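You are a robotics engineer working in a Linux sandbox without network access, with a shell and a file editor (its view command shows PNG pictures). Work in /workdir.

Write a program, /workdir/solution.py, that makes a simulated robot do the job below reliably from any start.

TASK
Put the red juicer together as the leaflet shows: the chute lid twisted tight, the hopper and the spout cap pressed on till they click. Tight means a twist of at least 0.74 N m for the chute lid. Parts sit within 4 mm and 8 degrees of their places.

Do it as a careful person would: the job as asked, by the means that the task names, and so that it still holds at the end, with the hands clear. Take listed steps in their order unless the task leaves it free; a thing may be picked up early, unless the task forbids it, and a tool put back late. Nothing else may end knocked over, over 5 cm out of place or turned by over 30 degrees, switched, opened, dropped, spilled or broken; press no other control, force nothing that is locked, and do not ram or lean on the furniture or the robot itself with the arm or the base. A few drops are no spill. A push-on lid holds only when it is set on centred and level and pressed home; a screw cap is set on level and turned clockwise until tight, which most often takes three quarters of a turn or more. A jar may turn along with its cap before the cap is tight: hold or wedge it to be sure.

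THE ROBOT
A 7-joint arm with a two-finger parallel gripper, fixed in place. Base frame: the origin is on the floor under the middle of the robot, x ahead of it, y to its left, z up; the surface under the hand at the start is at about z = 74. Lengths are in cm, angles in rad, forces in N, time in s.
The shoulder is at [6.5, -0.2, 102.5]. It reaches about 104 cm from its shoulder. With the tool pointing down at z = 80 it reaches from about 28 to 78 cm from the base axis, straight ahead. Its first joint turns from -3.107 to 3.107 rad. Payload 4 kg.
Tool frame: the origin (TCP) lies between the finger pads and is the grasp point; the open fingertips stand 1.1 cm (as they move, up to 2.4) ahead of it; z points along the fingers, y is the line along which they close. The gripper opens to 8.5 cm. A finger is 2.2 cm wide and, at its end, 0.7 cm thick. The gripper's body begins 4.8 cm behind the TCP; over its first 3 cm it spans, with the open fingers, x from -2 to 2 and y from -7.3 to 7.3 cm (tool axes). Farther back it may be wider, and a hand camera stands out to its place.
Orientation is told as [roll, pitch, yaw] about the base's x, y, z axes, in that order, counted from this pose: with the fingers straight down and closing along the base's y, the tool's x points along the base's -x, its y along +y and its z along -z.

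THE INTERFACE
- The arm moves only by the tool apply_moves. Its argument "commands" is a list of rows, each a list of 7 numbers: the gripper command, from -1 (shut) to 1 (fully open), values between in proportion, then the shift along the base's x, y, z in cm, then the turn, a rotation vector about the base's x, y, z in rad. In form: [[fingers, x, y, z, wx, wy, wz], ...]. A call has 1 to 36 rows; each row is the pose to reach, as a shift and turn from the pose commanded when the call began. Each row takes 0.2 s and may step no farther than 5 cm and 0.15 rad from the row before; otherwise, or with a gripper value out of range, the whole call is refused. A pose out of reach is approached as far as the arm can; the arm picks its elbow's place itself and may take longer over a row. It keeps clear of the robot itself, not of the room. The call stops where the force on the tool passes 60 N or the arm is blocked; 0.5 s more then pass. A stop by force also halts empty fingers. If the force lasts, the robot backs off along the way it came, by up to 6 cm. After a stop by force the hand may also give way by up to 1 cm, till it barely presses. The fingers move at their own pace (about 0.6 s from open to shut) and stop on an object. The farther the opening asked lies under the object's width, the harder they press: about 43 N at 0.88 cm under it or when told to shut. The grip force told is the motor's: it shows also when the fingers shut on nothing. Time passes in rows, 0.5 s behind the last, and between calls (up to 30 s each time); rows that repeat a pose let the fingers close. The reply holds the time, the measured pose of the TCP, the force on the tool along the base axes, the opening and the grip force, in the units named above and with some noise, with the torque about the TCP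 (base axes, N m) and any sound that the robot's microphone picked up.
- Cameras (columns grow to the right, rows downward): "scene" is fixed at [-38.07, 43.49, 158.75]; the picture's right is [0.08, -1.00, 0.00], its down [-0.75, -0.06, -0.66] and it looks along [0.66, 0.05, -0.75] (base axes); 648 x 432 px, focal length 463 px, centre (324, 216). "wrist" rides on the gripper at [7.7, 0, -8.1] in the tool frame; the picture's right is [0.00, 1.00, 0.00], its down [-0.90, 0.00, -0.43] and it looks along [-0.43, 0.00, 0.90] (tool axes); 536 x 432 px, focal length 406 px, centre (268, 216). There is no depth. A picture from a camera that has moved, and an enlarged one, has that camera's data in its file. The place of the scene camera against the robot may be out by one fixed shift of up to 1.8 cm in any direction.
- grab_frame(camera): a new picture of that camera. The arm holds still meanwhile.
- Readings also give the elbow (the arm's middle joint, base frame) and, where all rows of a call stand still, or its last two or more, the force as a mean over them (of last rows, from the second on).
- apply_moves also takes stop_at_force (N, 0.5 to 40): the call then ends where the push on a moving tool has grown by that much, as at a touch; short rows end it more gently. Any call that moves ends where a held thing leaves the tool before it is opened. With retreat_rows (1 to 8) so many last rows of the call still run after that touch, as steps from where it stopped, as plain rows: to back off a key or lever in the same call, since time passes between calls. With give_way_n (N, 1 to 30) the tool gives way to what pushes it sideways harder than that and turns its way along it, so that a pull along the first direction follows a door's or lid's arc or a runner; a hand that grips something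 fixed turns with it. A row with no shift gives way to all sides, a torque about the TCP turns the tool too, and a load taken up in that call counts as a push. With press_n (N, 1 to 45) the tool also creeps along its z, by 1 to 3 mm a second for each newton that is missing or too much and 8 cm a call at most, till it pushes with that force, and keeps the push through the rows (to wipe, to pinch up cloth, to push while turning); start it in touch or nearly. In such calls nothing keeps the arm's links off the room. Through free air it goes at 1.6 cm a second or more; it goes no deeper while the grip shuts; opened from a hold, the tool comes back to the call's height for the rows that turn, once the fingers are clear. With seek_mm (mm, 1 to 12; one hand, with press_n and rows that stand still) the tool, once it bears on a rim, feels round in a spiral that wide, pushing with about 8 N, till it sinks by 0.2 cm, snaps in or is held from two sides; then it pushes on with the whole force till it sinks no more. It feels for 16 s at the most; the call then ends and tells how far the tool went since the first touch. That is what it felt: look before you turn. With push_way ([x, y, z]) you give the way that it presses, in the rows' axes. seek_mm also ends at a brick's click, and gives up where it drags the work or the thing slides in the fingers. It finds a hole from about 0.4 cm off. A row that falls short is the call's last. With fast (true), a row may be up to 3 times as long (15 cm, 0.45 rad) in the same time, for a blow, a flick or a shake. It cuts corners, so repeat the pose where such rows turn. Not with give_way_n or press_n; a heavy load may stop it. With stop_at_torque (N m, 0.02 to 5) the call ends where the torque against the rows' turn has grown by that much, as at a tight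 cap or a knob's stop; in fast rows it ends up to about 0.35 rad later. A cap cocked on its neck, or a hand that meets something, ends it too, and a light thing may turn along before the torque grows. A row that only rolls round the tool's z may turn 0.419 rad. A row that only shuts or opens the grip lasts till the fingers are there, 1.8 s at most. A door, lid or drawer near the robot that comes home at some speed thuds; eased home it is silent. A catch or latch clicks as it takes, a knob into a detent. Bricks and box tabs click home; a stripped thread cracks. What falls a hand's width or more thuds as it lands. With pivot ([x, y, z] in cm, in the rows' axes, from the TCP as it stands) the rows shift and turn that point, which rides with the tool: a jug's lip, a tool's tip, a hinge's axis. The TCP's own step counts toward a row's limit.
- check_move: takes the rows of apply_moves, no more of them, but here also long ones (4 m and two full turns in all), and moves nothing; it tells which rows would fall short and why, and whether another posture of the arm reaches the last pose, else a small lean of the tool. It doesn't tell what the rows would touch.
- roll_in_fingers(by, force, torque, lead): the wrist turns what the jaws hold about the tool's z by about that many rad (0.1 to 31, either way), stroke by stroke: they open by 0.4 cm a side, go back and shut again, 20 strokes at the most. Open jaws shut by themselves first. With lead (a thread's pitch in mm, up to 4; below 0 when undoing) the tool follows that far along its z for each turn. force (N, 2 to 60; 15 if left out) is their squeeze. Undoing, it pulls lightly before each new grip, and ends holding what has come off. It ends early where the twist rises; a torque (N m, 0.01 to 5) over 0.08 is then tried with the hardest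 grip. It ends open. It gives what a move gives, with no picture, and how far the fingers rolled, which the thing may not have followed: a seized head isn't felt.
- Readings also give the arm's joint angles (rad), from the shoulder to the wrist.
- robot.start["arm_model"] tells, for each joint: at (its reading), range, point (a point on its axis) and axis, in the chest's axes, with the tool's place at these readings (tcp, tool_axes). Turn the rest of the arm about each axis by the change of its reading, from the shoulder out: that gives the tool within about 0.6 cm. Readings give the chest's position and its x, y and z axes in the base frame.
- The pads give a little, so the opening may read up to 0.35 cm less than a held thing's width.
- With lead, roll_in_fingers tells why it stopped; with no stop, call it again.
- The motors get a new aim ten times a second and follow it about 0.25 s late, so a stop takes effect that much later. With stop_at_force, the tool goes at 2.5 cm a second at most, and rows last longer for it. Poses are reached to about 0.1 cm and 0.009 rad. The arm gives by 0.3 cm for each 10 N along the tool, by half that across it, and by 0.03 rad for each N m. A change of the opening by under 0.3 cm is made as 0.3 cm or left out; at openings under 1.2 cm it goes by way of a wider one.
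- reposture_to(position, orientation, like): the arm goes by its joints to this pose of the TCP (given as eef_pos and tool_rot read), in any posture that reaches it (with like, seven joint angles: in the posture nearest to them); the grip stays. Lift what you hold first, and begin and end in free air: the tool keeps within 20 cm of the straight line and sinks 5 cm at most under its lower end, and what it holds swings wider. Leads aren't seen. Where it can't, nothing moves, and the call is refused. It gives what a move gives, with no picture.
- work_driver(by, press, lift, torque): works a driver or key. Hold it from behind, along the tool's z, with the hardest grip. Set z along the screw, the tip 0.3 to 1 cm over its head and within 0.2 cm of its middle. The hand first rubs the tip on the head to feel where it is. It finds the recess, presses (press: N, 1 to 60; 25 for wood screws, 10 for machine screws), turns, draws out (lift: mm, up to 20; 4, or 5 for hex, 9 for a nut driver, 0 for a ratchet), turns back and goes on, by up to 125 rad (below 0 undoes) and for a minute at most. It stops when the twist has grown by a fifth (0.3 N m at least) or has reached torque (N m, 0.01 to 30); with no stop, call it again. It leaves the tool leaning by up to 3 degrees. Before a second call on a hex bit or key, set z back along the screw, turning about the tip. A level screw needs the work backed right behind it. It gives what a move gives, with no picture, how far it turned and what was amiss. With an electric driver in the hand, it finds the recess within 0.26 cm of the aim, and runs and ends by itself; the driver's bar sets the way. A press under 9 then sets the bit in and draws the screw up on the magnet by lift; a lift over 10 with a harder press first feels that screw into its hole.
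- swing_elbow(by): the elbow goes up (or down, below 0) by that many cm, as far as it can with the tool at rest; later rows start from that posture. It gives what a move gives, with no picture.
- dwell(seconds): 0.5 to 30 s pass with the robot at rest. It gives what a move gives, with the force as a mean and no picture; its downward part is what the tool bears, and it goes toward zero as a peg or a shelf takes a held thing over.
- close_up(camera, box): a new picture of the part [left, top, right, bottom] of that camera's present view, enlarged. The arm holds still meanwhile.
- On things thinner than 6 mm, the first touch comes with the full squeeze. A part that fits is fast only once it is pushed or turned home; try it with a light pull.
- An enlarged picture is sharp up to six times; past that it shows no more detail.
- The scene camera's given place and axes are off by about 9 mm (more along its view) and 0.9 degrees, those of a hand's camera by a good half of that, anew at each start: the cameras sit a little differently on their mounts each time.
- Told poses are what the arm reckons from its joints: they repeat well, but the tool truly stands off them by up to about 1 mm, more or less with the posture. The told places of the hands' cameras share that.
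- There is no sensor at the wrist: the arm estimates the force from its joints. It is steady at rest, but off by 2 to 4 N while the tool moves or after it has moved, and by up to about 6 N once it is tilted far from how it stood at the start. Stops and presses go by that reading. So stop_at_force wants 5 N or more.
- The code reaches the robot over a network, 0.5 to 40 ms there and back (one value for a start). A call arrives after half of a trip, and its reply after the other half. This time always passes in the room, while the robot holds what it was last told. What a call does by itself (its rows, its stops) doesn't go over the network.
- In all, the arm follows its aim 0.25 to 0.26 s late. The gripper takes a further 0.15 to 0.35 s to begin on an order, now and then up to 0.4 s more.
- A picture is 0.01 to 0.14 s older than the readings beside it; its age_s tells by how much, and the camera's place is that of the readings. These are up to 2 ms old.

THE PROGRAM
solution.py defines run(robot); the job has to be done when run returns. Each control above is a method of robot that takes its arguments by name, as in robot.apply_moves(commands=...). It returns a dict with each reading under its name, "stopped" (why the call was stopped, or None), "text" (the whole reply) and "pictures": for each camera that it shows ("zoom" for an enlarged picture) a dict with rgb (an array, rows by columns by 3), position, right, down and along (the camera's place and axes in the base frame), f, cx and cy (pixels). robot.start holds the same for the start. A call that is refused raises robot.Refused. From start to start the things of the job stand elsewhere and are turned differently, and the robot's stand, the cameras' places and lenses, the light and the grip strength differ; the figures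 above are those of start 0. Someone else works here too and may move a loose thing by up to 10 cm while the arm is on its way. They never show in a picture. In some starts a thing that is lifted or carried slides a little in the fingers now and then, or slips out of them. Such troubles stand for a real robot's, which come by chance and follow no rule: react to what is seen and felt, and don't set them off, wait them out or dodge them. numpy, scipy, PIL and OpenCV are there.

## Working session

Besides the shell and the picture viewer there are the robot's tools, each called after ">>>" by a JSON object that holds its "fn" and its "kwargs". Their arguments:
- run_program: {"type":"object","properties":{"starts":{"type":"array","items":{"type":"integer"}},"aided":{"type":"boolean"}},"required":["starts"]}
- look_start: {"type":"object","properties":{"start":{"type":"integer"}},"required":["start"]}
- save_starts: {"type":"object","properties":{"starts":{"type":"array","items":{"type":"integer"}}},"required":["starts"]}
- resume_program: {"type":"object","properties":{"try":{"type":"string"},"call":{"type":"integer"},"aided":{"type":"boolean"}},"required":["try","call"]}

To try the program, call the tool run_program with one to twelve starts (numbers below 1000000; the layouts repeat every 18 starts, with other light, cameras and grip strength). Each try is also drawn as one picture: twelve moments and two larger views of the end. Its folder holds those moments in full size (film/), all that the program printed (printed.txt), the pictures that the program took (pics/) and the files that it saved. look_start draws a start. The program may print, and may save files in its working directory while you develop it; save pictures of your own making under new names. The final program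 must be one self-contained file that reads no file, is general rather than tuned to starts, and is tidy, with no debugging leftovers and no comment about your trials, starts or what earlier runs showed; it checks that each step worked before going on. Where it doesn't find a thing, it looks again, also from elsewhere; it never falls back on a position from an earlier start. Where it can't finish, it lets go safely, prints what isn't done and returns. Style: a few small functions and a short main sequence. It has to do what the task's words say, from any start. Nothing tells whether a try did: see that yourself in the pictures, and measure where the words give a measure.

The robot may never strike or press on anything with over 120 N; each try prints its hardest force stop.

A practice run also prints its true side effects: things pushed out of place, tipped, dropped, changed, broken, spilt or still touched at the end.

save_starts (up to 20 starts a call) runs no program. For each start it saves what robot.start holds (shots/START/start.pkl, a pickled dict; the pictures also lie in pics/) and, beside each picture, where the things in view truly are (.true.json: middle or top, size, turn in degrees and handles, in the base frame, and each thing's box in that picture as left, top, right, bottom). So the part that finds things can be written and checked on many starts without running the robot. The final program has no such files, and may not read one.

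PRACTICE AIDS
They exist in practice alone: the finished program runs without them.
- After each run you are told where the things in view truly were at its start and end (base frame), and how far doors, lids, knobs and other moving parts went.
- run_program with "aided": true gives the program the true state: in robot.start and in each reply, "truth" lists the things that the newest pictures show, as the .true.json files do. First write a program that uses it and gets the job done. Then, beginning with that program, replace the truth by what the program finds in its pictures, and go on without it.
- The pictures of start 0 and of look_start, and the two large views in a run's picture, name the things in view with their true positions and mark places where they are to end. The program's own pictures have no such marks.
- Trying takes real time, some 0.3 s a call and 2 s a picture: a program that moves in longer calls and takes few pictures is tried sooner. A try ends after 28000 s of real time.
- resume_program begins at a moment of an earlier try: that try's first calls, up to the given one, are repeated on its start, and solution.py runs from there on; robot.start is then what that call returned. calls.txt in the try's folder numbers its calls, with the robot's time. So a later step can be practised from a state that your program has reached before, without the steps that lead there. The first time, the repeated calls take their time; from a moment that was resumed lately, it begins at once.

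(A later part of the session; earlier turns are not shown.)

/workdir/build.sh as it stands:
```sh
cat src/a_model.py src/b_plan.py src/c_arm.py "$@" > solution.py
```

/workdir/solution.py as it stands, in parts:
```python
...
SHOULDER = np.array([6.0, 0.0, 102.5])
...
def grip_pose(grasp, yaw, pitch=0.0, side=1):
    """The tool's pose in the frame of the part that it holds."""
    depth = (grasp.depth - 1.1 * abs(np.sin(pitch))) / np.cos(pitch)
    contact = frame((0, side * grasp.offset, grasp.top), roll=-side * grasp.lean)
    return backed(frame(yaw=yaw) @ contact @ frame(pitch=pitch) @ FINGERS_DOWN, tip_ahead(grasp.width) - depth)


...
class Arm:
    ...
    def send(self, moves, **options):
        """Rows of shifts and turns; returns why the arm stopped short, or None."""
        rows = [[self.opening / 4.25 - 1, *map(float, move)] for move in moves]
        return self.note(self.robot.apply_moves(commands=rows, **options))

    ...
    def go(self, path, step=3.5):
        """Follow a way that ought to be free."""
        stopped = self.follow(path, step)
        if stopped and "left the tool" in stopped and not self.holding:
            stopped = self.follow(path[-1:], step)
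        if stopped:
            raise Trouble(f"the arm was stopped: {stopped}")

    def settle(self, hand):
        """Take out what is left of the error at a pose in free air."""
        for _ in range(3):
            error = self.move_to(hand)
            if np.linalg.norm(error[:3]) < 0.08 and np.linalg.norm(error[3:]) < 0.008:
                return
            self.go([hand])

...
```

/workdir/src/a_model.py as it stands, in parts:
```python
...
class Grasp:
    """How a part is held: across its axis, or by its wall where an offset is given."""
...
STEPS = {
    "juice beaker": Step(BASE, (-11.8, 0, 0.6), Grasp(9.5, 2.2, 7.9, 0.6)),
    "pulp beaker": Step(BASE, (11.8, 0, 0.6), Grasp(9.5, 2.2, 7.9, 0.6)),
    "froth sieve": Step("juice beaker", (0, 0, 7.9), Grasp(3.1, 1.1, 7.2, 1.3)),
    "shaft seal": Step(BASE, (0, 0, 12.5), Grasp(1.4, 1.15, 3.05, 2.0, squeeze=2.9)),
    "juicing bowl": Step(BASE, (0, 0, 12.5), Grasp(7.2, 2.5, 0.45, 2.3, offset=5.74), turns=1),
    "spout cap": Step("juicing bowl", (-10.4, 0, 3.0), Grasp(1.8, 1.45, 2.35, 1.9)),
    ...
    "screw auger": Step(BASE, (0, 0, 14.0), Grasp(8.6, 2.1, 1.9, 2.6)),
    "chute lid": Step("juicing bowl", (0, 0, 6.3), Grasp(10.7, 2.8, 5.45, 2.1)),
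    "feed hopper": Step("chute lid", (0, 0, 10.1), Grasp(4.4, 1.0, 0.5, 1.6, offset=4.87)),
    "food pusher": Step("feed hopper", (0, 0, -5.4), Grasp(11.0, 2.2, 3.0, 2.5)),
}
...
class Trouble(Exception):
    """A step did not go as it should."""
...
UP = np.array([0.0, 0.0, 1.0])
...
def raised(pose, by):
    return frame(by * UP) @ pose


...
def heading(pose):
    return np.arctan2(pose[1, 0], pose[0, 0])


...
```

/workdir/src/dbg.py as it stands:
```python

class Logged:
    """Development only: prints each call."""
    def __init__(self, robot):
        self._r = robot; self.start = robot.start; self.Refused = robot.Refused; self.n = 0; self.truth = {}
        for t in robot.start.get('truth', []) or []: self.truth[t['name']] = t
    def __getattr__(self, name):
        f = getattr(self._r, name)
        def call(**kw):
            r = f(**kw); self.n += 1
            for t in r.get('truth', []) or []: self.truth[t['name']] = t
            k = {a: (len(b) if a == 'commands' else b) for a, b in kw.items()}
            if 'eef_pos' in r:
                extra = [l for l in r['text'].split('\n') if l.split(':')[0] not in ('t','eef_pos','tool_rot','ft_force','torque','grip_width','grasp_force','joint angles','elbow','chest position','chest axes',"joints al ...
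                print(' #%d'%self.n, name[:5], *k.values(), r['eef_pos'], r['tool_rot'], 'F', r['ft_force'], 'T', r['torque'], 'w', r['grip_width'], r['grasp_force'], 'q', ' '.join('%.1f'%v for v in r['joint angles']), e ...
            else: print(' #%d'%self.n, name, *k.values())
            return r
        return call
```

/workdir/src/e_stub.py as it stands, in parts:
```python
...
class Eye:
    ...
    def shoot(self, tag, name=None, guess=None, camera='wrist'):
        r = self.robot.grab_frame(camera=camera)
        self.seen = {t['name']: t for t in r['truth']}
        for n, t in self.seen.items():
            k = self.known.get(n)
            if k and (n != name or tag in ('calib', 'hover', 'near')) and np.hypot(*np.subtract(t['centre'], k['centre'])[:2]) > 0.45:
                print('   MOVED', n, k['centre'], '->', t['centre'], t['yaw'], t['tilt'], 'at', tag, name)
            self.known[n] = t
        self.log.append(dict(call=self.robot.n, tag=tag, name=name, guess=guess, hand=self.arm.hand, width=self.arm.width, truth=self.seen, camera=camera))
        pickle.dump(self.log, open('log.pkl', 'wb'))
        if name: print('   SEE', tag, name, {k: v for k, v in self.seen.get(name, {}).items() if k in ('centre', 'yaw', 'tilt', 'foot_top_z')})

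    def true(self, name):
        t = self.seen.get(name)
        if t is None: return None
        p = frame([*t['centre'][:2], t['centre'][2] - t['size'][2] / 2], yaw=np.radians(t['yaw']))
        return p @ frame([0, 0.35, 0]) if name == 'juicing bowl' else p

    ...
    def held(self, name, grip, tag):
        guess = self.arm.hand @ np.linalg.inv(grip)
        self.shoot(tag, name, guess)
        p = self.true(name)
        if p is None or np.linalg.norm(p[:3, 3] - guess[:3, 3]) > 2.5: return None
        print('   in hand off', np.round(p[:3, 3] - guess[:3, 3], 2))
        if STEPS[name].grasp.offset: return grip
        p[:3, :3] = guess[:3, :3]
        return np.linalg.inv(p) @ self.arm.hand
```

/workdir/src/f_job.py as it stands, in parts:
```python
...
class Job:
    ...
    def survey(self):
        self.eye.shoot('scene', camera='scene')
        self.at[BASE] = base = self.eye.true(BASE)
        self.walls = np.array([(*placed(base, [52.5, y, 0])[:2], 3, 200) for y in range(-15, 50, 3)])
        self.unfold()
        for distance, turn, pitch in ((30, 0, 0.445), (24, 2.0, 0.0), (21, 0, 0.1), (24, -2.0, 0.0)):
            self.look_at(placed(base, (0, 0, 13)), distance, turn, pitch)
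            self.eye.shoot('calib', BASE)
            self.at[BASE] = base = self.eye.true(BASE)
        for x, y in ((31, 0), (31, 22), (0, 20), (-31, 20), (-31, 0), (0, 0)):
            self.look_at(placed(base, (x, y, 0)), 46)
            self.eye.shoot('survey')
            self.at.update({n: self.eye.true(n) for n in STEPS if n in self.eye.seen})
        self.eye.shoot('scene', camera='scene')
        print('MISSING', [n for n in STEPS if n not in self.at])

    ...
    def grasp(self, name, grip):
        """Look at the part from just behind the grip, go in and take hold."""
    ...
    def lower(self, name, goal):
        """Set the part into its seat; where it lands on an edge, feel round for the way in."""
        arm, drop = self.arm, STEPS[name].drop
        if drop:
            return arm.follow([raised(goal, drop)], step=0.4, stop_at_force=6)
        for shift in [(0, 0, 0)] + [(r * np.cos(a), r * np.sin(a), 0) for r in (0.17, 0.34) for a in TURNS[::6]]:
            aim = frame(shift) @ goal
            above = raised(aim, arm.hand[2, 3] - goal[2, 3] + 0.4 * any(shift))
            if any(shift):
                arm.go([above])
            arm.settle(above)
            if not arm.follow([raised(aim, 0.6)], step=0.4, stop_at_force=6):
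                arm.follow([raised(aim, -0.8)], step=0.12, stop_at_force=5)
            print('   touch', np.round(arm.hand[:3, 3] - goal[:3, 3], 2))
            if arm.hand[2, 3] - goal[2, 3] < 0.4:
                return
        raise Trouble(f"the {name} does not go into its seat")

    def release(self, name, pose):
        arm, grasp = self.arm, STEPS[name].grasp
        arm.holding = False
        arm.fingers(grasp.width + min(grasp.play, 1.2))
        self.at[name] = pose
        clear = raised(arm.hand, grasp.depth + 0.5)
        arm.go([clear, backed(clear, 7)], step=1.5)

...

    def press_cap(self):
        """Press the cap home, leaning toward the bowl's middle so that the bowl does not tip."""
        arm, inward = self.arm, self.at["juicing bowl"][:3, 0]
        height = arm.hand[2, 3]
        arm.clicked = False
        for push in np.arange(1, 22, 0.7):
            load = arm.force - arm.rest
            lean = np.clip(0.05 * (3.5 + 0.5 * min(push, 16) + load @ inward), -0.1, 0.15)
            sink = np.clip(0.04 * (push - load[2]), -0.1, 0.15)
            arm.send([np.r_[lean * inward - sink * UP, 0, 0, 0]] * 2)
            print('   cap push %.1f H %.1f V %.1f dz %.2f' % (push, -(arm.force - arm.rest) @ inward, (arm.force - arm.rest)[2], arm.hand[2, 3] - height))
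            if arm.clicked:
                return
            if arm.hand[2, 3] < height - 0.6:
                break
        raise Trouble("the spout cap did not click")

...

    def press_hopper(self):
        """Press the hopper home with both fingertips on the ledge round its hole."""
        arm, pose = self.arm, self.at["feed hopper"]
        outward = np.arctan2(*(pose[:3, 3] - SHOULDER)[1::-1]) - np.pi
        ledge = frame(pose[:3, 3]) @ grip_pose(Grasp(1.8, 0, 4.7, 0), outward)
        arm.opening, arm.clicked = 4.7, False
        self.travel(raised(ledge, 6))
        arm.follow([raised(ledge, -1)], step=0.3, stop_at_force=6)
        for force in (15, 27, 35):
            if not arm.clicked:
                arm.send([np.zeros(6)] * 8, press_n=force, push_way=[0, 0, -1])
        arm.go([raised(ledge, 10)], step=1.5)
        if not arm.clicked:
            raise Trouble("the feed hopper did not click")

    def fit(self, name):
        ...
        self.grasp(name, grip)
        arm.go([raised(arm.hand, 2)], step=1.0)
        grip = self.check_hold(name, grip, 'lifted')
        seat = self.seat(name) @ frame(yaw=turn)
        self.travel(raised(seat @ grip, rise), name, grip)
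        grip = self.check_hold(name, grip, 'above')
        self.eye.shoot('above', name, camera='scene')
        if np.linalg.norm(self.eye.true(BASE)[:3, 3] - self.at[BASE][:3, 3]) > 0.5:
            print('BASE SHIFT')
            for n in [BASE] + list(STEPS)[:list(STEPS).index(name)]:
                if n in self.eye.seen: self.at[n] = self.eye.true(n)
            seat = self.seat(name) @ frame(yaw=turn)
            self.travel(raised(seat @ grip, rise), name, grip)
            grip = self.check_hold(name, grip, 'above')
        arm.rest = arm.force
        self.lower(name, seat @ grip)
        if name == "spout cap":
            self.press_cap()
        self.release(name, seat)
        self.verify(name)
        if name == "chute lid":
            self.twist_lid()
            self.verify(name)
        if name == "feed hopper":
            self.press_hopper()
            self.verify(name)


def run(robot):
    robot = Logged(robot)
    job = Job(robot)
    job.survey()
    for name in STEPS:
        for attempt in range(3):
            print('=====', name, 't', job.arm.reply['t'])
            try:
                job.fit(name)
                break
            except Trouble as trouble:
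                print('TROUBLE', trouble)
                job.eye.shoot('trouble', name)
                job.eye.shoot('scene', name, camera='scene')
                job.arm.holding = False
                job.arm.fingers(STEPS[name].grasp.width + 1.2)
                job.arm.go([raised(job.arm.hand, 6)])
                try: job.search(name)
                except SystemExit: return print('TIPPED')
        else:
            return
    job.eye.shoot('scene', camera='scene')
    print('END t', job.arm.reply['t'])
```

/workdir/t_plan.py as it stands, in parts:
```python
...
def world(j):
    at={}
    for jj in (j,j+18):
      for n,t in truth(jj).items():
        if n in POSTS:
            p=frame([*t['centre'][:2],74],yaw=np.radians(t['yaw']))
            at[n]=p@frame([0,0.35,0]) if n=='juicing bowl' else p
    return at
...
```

```bash
cd /workdir; for s in 3 1; do awk '/^===== juicing/{p=1} /^===== spout/{p=0} p' runs/020_start$s/printed.txt | grep -v grab_frame | sed 's/\["stopped.*/STOP/; s/\[.mean.*//; s/ q .*[0-9] / /' | head -n 24 | cut -c1-150; done; for s in 0 4 5 7 8 9 10 13 15 24; do grep -A1 'SEE \(near\|lifted\) juicing' runs/020_start$s/printed.txt | grep -v '^--' | cut -c1-95 | tr '\n' ' ' | sed "s/SEE near juicing bowl//; s/'centre': //g; s/SEE lifted juicing bowl//; s/'foot[a-z_': ]*//g; s/  */ /g" ; echo; done
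```

```text
===== juicing bowl t 136.1
 #113 apply 11 [6.62, 73.16, 89.82] [0.0, 0.311, -1.655] F [1.3, -0.9, 1.1] T [-0.07, 0.11, 0.04] w 2.77 0.0 
 #114 apply 1 [6.51, 73.18, 89.85] [0.0, 0.311, -1.655] F [2.2, -1.6, 0.3] T [0.11, 0.27, 0.09] w 2.77 0.1 
   SEE hover juicing bowl {'centre': [1.3, 76.2, 77.6], 'yaw': 45.0, 'tilt': 0, 'foot_top_z': [74.0, 81.2]}
 #116 apply 3 [6.66, 74.91, 84.47] [0.0, 0.318, -1.654] F [1.7, 0.0, 1.7] T [0.0, 0.08, 0.04] w 2.77 0.0 
   SEE near juicing bowl {'centre': [1.3, 76.2, 77.6], 'yaw': 45.0, 'tilt': 0, 'foot_top_z': [74.0, 81.2]}
 #118 apply 7 8 [6.77, 75.82, 81.25] [0.0, 0.316, -1.663] F [1.5, 2.0, 2.0] T [-0.37, 0.19, 0.31] w 2.77 0.1 
 #119 apply 1 [6.74, 75.82, 81.25] [0.002, 0.314, -1.663] F [0.9, 2.4, 1.6] T [-0.38, 0.11, 0.25] w 0.47 36.4 
 #120 apply 3 [6.77, 75.9, 83.29] [0.003, 0.314, -1.662] F [0.8, 0.1, -2.8] T [-0.08, -0.13, -0.03] w 0.47 36.5 
   SEE lifted juicing bowl {'centre': [1.3, 76.8, 79.7], 'yaw': 40.0, 'tilt': 1, 'foot_top_z': [76.0, 83.4]}
   in hand off [-0.    0.6   0.15]
 #122 apply 16 [25.41, 41.15, 99.35] [0.0, 0.309, 3.056] F [0.5, 1.8, -3.0] T [-0.36, 0.07, 0.02] w 0.47 36.5 
   SEE above juicing bowl {'centre': [26.2, 46.7, 95.8], 'yaw': -49.0, 'tilt': 1, 'foot_top_z': [92.0, 99.6]}
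   in hand off [0.56 0.06 0.17]
   SEE above juicing bowl {'centre': [26.2, 46.7, 95.8], 'yaw': -49.0, 'tilt': 1, 'foot_top_z': [92.0, 99.6]}
 #125 apply 13 6 [25.47, 41.18, 95.06] [-0.006, 0.318, 3.054] F [0.7, -0.2, -1.1] T [-0.12, 0.04, 0.13] w 0.47 37.0 STOP
   touch [ 0.01 -0.01  1.29]
 #126 apply 1 [25.66, 41.24, 95.51] [0.0, 0.318, 3.049] F [-0.1, 2.1, -2.4] T [-0.55, -0.23, -0.19] w 0.47 36.6 
 #127 apply 3 6 [25.66, 41.24, 95.09] [0.005, 0.316, 3.049] F [0.4, 0.9, -1.0] T [-0.46, 0.02, 0.08] w 0.47 36.4 STOP
   touch [0.2  0.05 1.32]
 #128 apply 1 [25.52, 41.34, 95.49] [-0.002, 0.307, 3.056] F [0.4, 0.3, -3.8] T [-0.25, -0.21, 0.02] w 0.47 36.7 
 #129 apply 3 6 [25.53, 41.35, 95.07] [0.002, 0.311, 3.058] F [0.2, 1.4, -0.1] T [-0.36, -0.15, 0.04] w 0.47 36.4 STOP
   touch [0.07 0.16 1.3 ]
 #130 apply 1 [25.34, 41.28, 95.41] [-0.003, 0.32, 3.056] F [0.9, 0.5, -2.6] T [-0.29, -0.09, 0.0] w 0.47 36.3 
===== juicing bowl t 130.7
 #106 apply 11 [3.57, 70.7, 90.07] [-0.002, 0.211, -2.159] F [-1.2, 1.5, -2.5] T [-0.2, -0.25, -0.12] w 2.76 0.1 
 #107 apply 1 [3.42, 70.73, 90.11] [-0.003, 0.213, -2.168] F [-0.6, 0.9, -2.2] T [-0.11, -0.14, -0.06] w 2.76 0.0 
   SEE hover juicing bowl {'centre': [0.0, 75.2, 77.6], 'yaw': 46.0, 'tilt': 0, 'foot_top_z': [74.0, 81.2]}
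 #109 apply 3 [4.03, 71.59, 84.45] [0.0, 0.209, -2.159] F [0.5, -0.2, -0.8] T [0.03, 0.14, 0.02] w 2.76 0.0 
 #110 apply 1 [4.11, 71.63, 84.59] [0.0, 0.21, -2.168] F [0.3, 0.3, -0.9] T [-0.08, 0.09, -0.03] w 2.76 0.0 
 #111 apply 1 [4.14, 71.69, 84.39] [0.0, 0.21, -2.168] F [0.5, 1.6, -1.3] T [-0.21, 0.12, -0.02] w 2.76 0.1 
 #112 apply 1 [4.11, 71.68, 84.51] [0.0, 0.209, -2.159] F [-0.2, 1.5, -1.1] T [-0.23, 0.01, -0.06] w 2.76 0.1 
   SEE near juicing bowl {'centre': [0.0, 75.2, 77.6], 'yaw': 46.0, 'tilt': 0, 'foot_top_z': [74.0, 81.2]}
 #114 apply 7 8 [4.45, 72.19, 81.23] [0.0, 0.208, -2.168] F [-2.1, 1.6, 0.4] T [-0.31, -0.32, 0.01] w 2.76 0.1 
 #115 apply 1 [4.48, 72.16, 81.23] [0.005, 0.208, -2.166] F [-1.5, 1.5, 0.1] T [-0.5, -0.4, 0.03] w 0.44 29.8 
 #116 apply 3 [4.42, 72.16, 83.25] [0.004, 0.208, -2.166] F [-1.1, 1.5, -4.1] T [-0.33, -0.36, -0.06] w 0.44 29.1 
   SEE lifted juicing bowl {'centre': [0.0, 75.4, 79.7], 'yaw': 44.0, 'tilt': 1, 'foot_top_z': [76.0, 83.4]}
   in hand off [0.06 0.28 0.15]
 #118 apply 17 [23.08, 42.23, 99.39] [0.002, 0.204, 2.517] F [-0.4, 0.2, -4.5] T [-0.27, 0.07, 0.02] w 0.44 29.1 
 #119 swing 10 [23.07, 42.28, 99.37] [0.003, 0.206, 2.518] F [-0.6, 0.4, -5.0] T [-0.24, -0.03, 0.0] w 0.44 29.7 ['out of reach, approached as far as 
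   SEE above juicing bowl {'centre': [26.5, 46.6, 95.8], 'yaw': -48.0, 'tilt': 1, 'foot_top_z': [92.0, 99.5]}
   in hand off [ 0.36 -0.09  0.12]
   SEE above juicing bowl {'centre': [26.5, 46.6, 95.8], 'yaw': -48.0, 'tilt': 1, 'foot_top_z': [92.1, 99.5]}
 #122 apply 13 6 [23.01, 42.28, 95.04] [-0.005, 0.21, 2.51] F [0.5, 1.5, -3.9] T [-0.32, 0.11, -0.11] w 0.44 29.6 STOP
   touch [-0.    0.01  1.32]
 #123 apply 1 [23.15, 42.19, 95.44] [0.0, 0.209, 2.51] F [0.2, 1.4, -4.9] T [-0.36, 0.0, -0.12] w 0.44 29.2 
 #124 apply 1 [23.13, 42.27, 95.46] [0.0, 0.209, 2.51] F [-0.1, 1.4, -4.8] T [-0.36, -0.07, -0.12] w 0.44 29.7 
 #125 apply 3 6 [23.23, 42.33, 95.1] [0.0, 0.216, 2.52] F [0.4, -0.1, -3.2] T [-0.23, 0.09, -0.02] w 0.44 29.8 STOP
 {[-1.1, 67.0, 77.6], 'yaw': 46.0, 'tilt': 0, [ #137 apply 7 8 [3.39, 63.99, 81.14] [-0.005, -0.002, -2.164] F [1.2, -0.8, 1.9] T [-0.06, 0.07 {[-1.2, 67.0, 79.6], 'yaw': 46.0, 'tilt': 0, [0.01 0.05 0.01] 
 {[18.4, 65.3, 77.6], 'yaw': 43.0, 'tilt': 0, [ #122 apply 7 8 [23.79, 64.91, 81.02] [0.0, 0.002, -1.691] F [1.4, 0.3, 2.7] T [-0.01, 0.3, -0. {[18.4, 65.4, 79.5], 'yaw': 42.0, 'tilt': 0, [0.06 0.12 0.01] 
 {[12.0, 64.4, 77.6], 'yaw': 45.0, 'tilt': 0, [ #135 apply 7 8 [17.32, 63.12, 81.13] [-0.005, 0.007, -1.825] F [-0.6, -0.2, -1.4] T [0.0, -0.2 {[12.0, 64.3, 79.5], 'yaw': 46.0, 'tilt': 0, [-0.02 -0.09 -0.14] 
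 {[-0.2, 67.9, 77.6], 'yaw': 46.0, 'tilt': 0, [ #122 apply 7 8 [4.34, 64.88, 81.13] [-0.002, -0.005, -2.157] F [-0.7, -3.2, 1.1] T [0.57, -0.0 {[-0.3, 67.9, 79.6], 'yaw': 46.0, 'tilt': 1, [-0.11 0.06 -0. ] 
 {[14.4, 67.5, 77.6], 'yaw': 40.0, 'tilt': 0, [ #140 apply 7 8 [13.18, 62.15, 81.12] [0.0, 0.007, -0.175] F [1.0, 0.6, -0.1] T [0.06, 0.24, -0 {[14.4, 67.6, 79.7], 'yaw': 40.0, 'tilt': 0, [-0.02 0.1 0.05] 
 {[20.5, 66.9, 77.6], 'yaw': 43.0, 'tilt': 0, [ #127 apply 7 8 [14.49, 66.84, 81.08] [-0.002, -0.007, -1.52] F [1.2, 0.4, -0.8] T [-0.05, 0.01 {[20.3, 67.0, 79.5], 'yaw': 45.0, 'tilt': 1, [-0.13 0.2 0.02] 
 {[22.1, 68.8, 77.6], 'yaw': -136.0, 'tilt': 0, #123 apply 7 8 [21.71, 62.86, 81.12] [-0.005, 0.004, 3.03] F [-0.2, 0.6, 0.7] T [0.09, 0.07, - {[22.3, 68.7, 79.6], 'yaw': -138.0, 'tilt': 0, [ 0.19 -0.07 -0.02] 
 {[54.0, 52.1, 77.6], 'yaw': 0.0, 'tilt': 0, [7 #123 apply 7 8 [49.56, 48.76, 81.07] [0.0, -0.005, -0.873] F [0.7, 2.3, -0.8] T [-0.35, 0.17, {[54.0, 52.1, 79.6], 'yaw': 1.0, 'tilt': 0, [ 0.01 0.03 -0.04] 
 {[1.5, 68.7, 77.6], 'yaw': 48.0, 'tilt': 0, [7 #118 apply 7 8 [6.12, 65.92, 81.08] [0.007, 0.0, -2.125] F [-0.7, -0.8, 0.9] T [0.09, -0.15, 0 {[1.5, 68.7, 79.5], 'yaw': 48.0, 'tilt': 0, [-0.02 0.02 -0.08] 
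 {[9.7, 63.8, 77.6], 'yaw': 42.0, 'tilt': 0, [7 #125 apply 7 8 [14.89, 62.25, 81.07] [0.005, 0.0, -1.885] F [1.9, -0.5, 1.4] T [-0.1, 0.28, 0. {[9.5, 63.8, 79.7], 'yaw': 43.0, 'tilt': 0, [-0.14 0.07 0.07] 
```

```bash
cd /workdir; for s in 1 4 8 9 10 13 15 24; do echo "START $s"; awk '/^===== chute/{p=1} /^===== feed/{p=0} p' runs/020_start$s/printed.txt | awk '/SEE placed/&&!d{print $8,$9,$10; d=1} /^ #.*apply 1 .* w 5/{for(i=1;i<=NF;i++){if($i=="T")t=$(i+3); if($i=="w")g=$(i+2)}} /lid turned/{sub(/\]/,"",t); printf "%s:%s/%s ",$3,t,substr($7,3)} /SEE twist/{print "\n  ->",$9,$10,"grip",g}' | cut -c1-600; done
```

```text
START 1
98.4], 'yaw': 42.0,
0.14:0.0/52 0.28:0.13/52 0.42:0.06/52 0.56:0.06/52 0.70:0.11/52 0.84:0.1/52 0.98:0.1/52 1.12:0.06/52 1.26:0.28/52 1.40:0.42/48 1.45:0.56/48 1.50:0.66/48 1.55:0.72/48 1.60:0.8/48 1.65:0.84/48 1.70:1.15/52 
  -> 'yaw': -49.0, grip 31.2
START 4
98.4], 'yaw': 35.0,
0.14:-0.02/62 0.28:0.07/62 0.42:0.15/62 0.56:0.11/62 0.70:0.1/62 0.84:0.1/62 0.98:0.17/62 1.12:0.15/62 1.26:0.41/62 1.31:0.37/62 1.36:0.54/62 1.41:0.49/62 1.46:0.75/62 1.51:0.83/62 1.56:0.91/62 
  -> 'yaw': -53.0, grip 32.8
START 8
98.4], 'yaw': -44.0,
0.14:0.1/55 0.28:0.07/55 0.42:0.08/55 0.56:0.16/55 0.70:0.01/55 0.84:-0.01/55 0.98:-0.13/55 1.12:-0.03/55 1.26:0.23/55 1.40:0.43/55 1.45:0.43/55 1.50:0.36/51 1.55:0.53/51 1.60:0.63/51 1.65:0.57/47 1.70:0.7/47 1.75:0.87/47 1.80:1.09/51 
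  -> 'yaw': -137.0, grip 32.3
START 9
98.4], 'yaw': 67.0,
0.14:0.27/51 0.28:0.23/51 0.42:0.21/51 0.56:0.21/51 0.70:0.31/51 0.84:0.29/51 0.98:0.21/51 1.12:0.25/51 1.26:0.28/51 1.40:0.65/51 1.45:0.63/51 1.50:0.73/48 1.55:0.89/48 1.60:0.89/48 1.65:0.83/48 1.70:0.93/48 1.75:1.13/57 1.80:1.01/57 1.85:0.86/60 1.90:0.77/60 1.95:0.44/57 2.00:0.4/57 2.05:0.52/48 2.10:0.95/51 2.15:0.96/57 2.20:0.92/57 2.25:0.82/60 2.30:0.76/60 2.35:0.63/57 2.40:0.58/57 
  -> 'yaw': -27.0, grip 31.8
0.14:1.15/51 0.19:0.97/57 0.24:0.91/60 0.29:0.92/60 0.34:0.78/60 0.39:0.61/57 0.44:0.36/51 0.49:0.71/48 0.54:1.04/51 0.59:1.1/57 0.64:0.84/60 0.69:0.84/60 0.74:0.78/60 0.79:0.71/57 0.84:0.5/51 0.89:0.83/48 0.94:1.31/51 
  -> 'yaw': -27.0, grip 30.5
START 10
98.4], 'yaw': 43.0,
0.14:0.1/51 0.28:-0.13/51 0.42:-0.07/51 0.56:-0.01/51 0.70:0.01/51 0.84:-0.03/51 0.98:-0.26/51 1.12:-0.07/51 1.26:0.35/51 1.31:0.37/51 1.36:0.44/51 1.41:0.58/51 1.46:0.63/49 1.51:0.6/49 1.56:0.73/49 1.61:0.77/49 1.66:0.79/51 1.71:0.85/56 1.76:0.75/56 1.81:0.55/59 1.86:0.54/59 1.91:0.37/56 1.96:0.22/56 2.01:0.3/51 2.06:0.76/51 2.11:0.74/56 2.16:0.51/56 2.21:0.58/59 2.26:0.47/59 2.31:0.39/56 
  -> 'yaw': -48.0, grip 29.3
0.14:0.86/51 0.19:0.64/56 0.24:0.64/59 0.29:0.45/59 0.34:0.29/56 0.39:0.17/56 0.44:0.27/51 0.49:0.62/51 0.54:0.78/56 0.59:0.7/56 0.64:0.44/59 0.69:0.44/59 0.74:0.42/56 0.79:0.3/56 0.84:0.36/51 0.89:0.79/51 0.94:0.7/56 0.99:0.66/59 1.04:0.58/59 
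  -> 'yaw': -48.0, grip 29.0
0.14:0.69/51 0.19:0.58/56 0.24:0.59/59 0.29:0.4/59 0.34:0.32/56 0.39:0.19/56 0.44:0.36/51 0.49:0.52/51 0.54:0.66/56 0.59:0.59/56 0.64:0.52/59 0.69:0.43/59 0.74:0.25/56 0.79:0.26/56 0.84:0.31/49 0.89:0.86/51 0.94:0.65/56 0.99:0.63/59 1.04:0.63/59 
  -> 'yaw': -48.0, grip 28.8
START 13
98.4], 'yaw': 171.0,
0.14:0.27/56 0.28:0.17/56 0.42:0.06/56 0.56:0.09/56 0.70:0.09/56 0.84:0.16/56 0.98:0.09/56 1.12:0.08/56 1.26:0.32/56 1.40:0.56/56 1.45:0.73/56 1.50:0.66/56 1.55:0.74/53 1.60:0.84/53 1.65:0.87/53 1.70:0.91/53 1.75:0.87/53 1.80:1.1/53 
  -> 'yaw': 77.0, grip 33.4
START 15
98.4], 'yaw': 45.0,
0.14:0.01/51 0.28:0.07/51 0.42:0.04/51 0.56:0.1/51 0.70:-0.02/51 0.84:0.02/51 0.98:0.04/51 1.12:0.08/51 1.26:0.29/51 1.40:0.5/51 1.45:0.51/51 1.50:0.68/51 1.55:0.79/51 1.60:0.76/51 1.65:0.81/51 1.70:0.92/58 1.75:0.82/61 1.80:0.73/61 1.85:0.58/61 1.90:0.54/58 1.95:0.38/51 2.00:0.69/47 2.05:1.11/51 
  -> 'yaw': -47.0, grip 39.4
START 24
98.4], 'yaw': 37.0,
0.14:0.05/59 0.28:0.02/59 0.42:0.14/59 0.56:0.11/59 0.70:0.03/59 0.84:0.16/59 0.98:0.11/59 1.12:0.13/59 1.26:0.27/59 1.40:0.52/59 1.45:0.69/59 1.50:0.63/59 1.55:0.69/59 1.60:0.61/59 1.65:0.54/56 1.70:0.2/56 1.84:0.82/47 1.89:0.87/52 1.94:0.99/52 1.99:1.01/56 2.04:0.76/59 2.09:0.6/59 2.14:0.44/59 2.19:0.47/56 2.24:0.37/52 2.29:0.7/47 2.34:0.99/52 2.39:0.95/56 2.44:0.67/59 2.49:0.63/59 2.54:0.6/59 2.59:0.51/56 2.64:0.26/52 
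  -> 'yaw': -56.0, grip 33.5
0.14:0.57/59 0.19:0.59/56 0.24:0.51/56 0.29:0.35/52 0.43:0.85/56 0.48:0.66/59 0.53:0.78/59 0.58:0.73/59 0.63:0.47/56 0.68:0.38/52 0.73:0.76/47 0.78:0.92/52 0.83:0.95/56 0.88:0.89/59 0.93:0.64/59 0.98:0.54/59 1.03:0.37/56 1.08:0.33/52 1.13:0.87/52 1.18:0.9/52 1.23:0.84/56 1.28:0.79/59 1.33:0.57/59 
  -> 'yaw': -56.0, grip 35.5
0.14:0.58/59 0.19:0.44/56 0.33:0.73/47 0.38:1.09/52 0.43:0.72/56 0.48:0.7/59 0.53:0.7/59 0.58:0.47/59 0.63:0.42/56 0.68:0.27/52 0.73:0.77/47 0.78:1.11/52 0.83:0.79/56 0.88:0.71/59 0.93:0.63/59 0.98:0.62/59 1.03:0.43/56 1.08:0.41/52 1.13:0.91/52 1.18:0.95/56 1.23:0.72/56 
  -> 'yaw': -56.0, grip 35.6
```

```bash
cd /workdir; python - <<'EOF'
import re
s=open('src/dbg.py').read()
s=s.replace('class Logged:','''import builtins
LOG = open('log.txt', 'w', buffering=1)
def dbg(*a): builtins.print(*a, file=LOG)
def say(*a): dbg(*a); builtins.print(*a)


class Logged:''').replace("print(' #","dbg(' #")
open('src/dbg.py','w').write(s)
s=open('src/e_stub.py').read()
s=s.replace("print('   MOVED'","(dbg if n == 'spout cap' and t['centre'][2] > 85 else say)('   MOVED'").replace("print('   SEE'","dbg('   SEE'").replace("0, 0.35, 0","0, 0.25, 0")
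s=s.replace("""        print('   in hand off', np.round(p[:3, 3] - guess[:3, 3], 2))
        if STEPS[name].grasp.offset: return grip
        p[:3, :3] = guess[:3, :3]
""","""        (say if np.linalg.norm(p[:3, 3] - guess[:3, 3]) > 0.3 else dbg)('   in hand off', name, tag, np.round(p[:3, 3] - guess[:3, 3], 2), self.seen[name]['tilt'])
        if name != 'juicing bowl': p[:3, :3] = guess[:3, :3]
""")
open('src/e_stub.py','w').write(s)
s=open('src/f_job.py').read()
s=s.replace("print('   ","dbg('   ").replace("print('=====","dbg('=====").replace("print('MISSING'","dbg('MISSING'").replace("print('TROUBLE'","say('TROUBLE'").replace("print('BASE SHIFT')","say('BASE SHIFT')")
a=s.index("    def press_cap"); b=s.index("    def press_hopper")
s=s[:a]+'''    def press_cap(self, goal):
        """Press the cap home, leaning toward the bowl's middle so that the light bowl does not tip."""
        arm, inward = self.arm, self.at["juicing bowl"][:3, 0]
        arm.go([raised(goal, 1.6)])
        arm.settle(raised(goal, 1.6))
        arm.go([raised(goal, 0.3)], step=0.2)
        arm.clicked, rest, start = False, arm.force, arm.hand[:3, 3]
        for push in np.r_[np.zeros(4), np.arange(1, 19, 0.8)]:
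            load, moved = arm.force - rest, arm.hand[:3, 3] - start
            wanted = min(5 + 0.6 * push, 12)
            lean = np.clip(0.05 * (wanted + load @ inward), -0.05, 0.15)
            sink = np.clip(0.05 * (push - load[2]), 0, 0.12) * (wanted + load @ inward < 3)
            arm.send([np.r_[lean * inward - sink * UP, 0, 0, 0]] * 2)
            dbg('   cap push %.1f H %.1f V %.1f dz %.2f dx %.2f' % (push, -(arm.force - rest) @ inward, (arm.force - rest)[2], arm.hand[2, 3] - goal[2, 3], moved @ inward))
            if arm.clicked:
                return say('   cap push %.1f H %.1f V %.1f dz %.2f dx %.2f' % (push, -(arm.force - rest) @ inward, (arm.force - rest)[2], arm.hand[2, 3] - goal[2, 3], moved @ inward))
            if moved[2] < -0.8 or moved @ inward > 0.9:
                break
        raise Trouble("the spout cap did not click")

    def twist_lid(self):
        """Take the chute from straight above and turn it clockwise till the lid is at its stop."""
        arm, name = self.arm, "chute lid"
        for _ in range(3):
            outward = np.arctan2(*(self.at[name][:3, 3] - SHOULDER)[1::-1]) - np.pi
            self.grasp(name, grip_pose(STEPS[name].grasp, outward + 1.2 - heading(self.at[name])))
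            turned, firm, peak = 0.0, 0.0, 0.0
            while turned < 2.7 and firm < 1.0 and peak < 1.05:
                step = 0.05 if peak > 0.4 else 0.14
                arm.send([[0, 0, -0.15 * step * (peak < 0.6), 0, 0, -step]])
                turned, firm, peak = turned + step, firm + step * (peak > 0.55), max(peak, arm.twist)
                dbg('   lid turned %.2f T %.2f w %.2f Fz %.1f' % (turned, arm.twist, arm.width, arm.force[2]))
            self.eye.shoot('twist', name)
            say('   lid turned %.2f peak %.2f' % (turned, peak))
            arm.send([[0, 0, 0, 0, 0, share * (0.07 + 0.03 * arm.twist)] for share in (0.5, 1)])
            self.release(name, self.at[name])
            if peak > 0.8:
                return
        raise Trouble("the chute lid did not get tight")

'''+s[b:]
s=s.replace('''        arm.rest = arm.force
        self.lower(name, seat @ grip)
        if name == "spout cap":
            self.press_cap()
''','''        if name == "spout cap":
            self.press_cap(seat @ grip)
        else:
            self.lower(name, seat @ grip)
''')
s=s.replace("            if arm.hand[2, 3] - goal[2, 3] < 0.4:\n","            if arm.hand[2, 3] - goal[2, 3] < 0.4:\n                if any(shift): say('   found', name, np.round(shift, 2))\n")
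open('src/f_job.py','w').write(s)
s=open('src/a_model.py').read()
s=s.replace("Grasp(9.5, 2.2, 7.9, 0.6)","Grasp(9.5, 3.0, 7.9, 0.6)").replace("Grasp(7.2, 2.5,","Grasp(7.2, 3.0,").replace("Grasp(11.0, 2.2,","Grasp(11.0, 2.9,").replace("Grasp(10.7, 2.8, 5.45","Grasp(11.2, 3.6, 5.5")
open('src/a_model.py','w').write(s)
EOF
sed -i 's/0.35\*/0.25*/' rel.py; sed -i 's/0,0.35,0/0,0.25,0/' t_plan.py; python t_plan.py 0 1 2 3 4 5 6 7 8 9 10 11 12 13 14 15 16 17 | cut -c1-400 | grep -c FAIL; sh build.sh src/dbg.py src/e_stub.py src/f_job.py; python -m py_compile solution.py
```

```text
0
```

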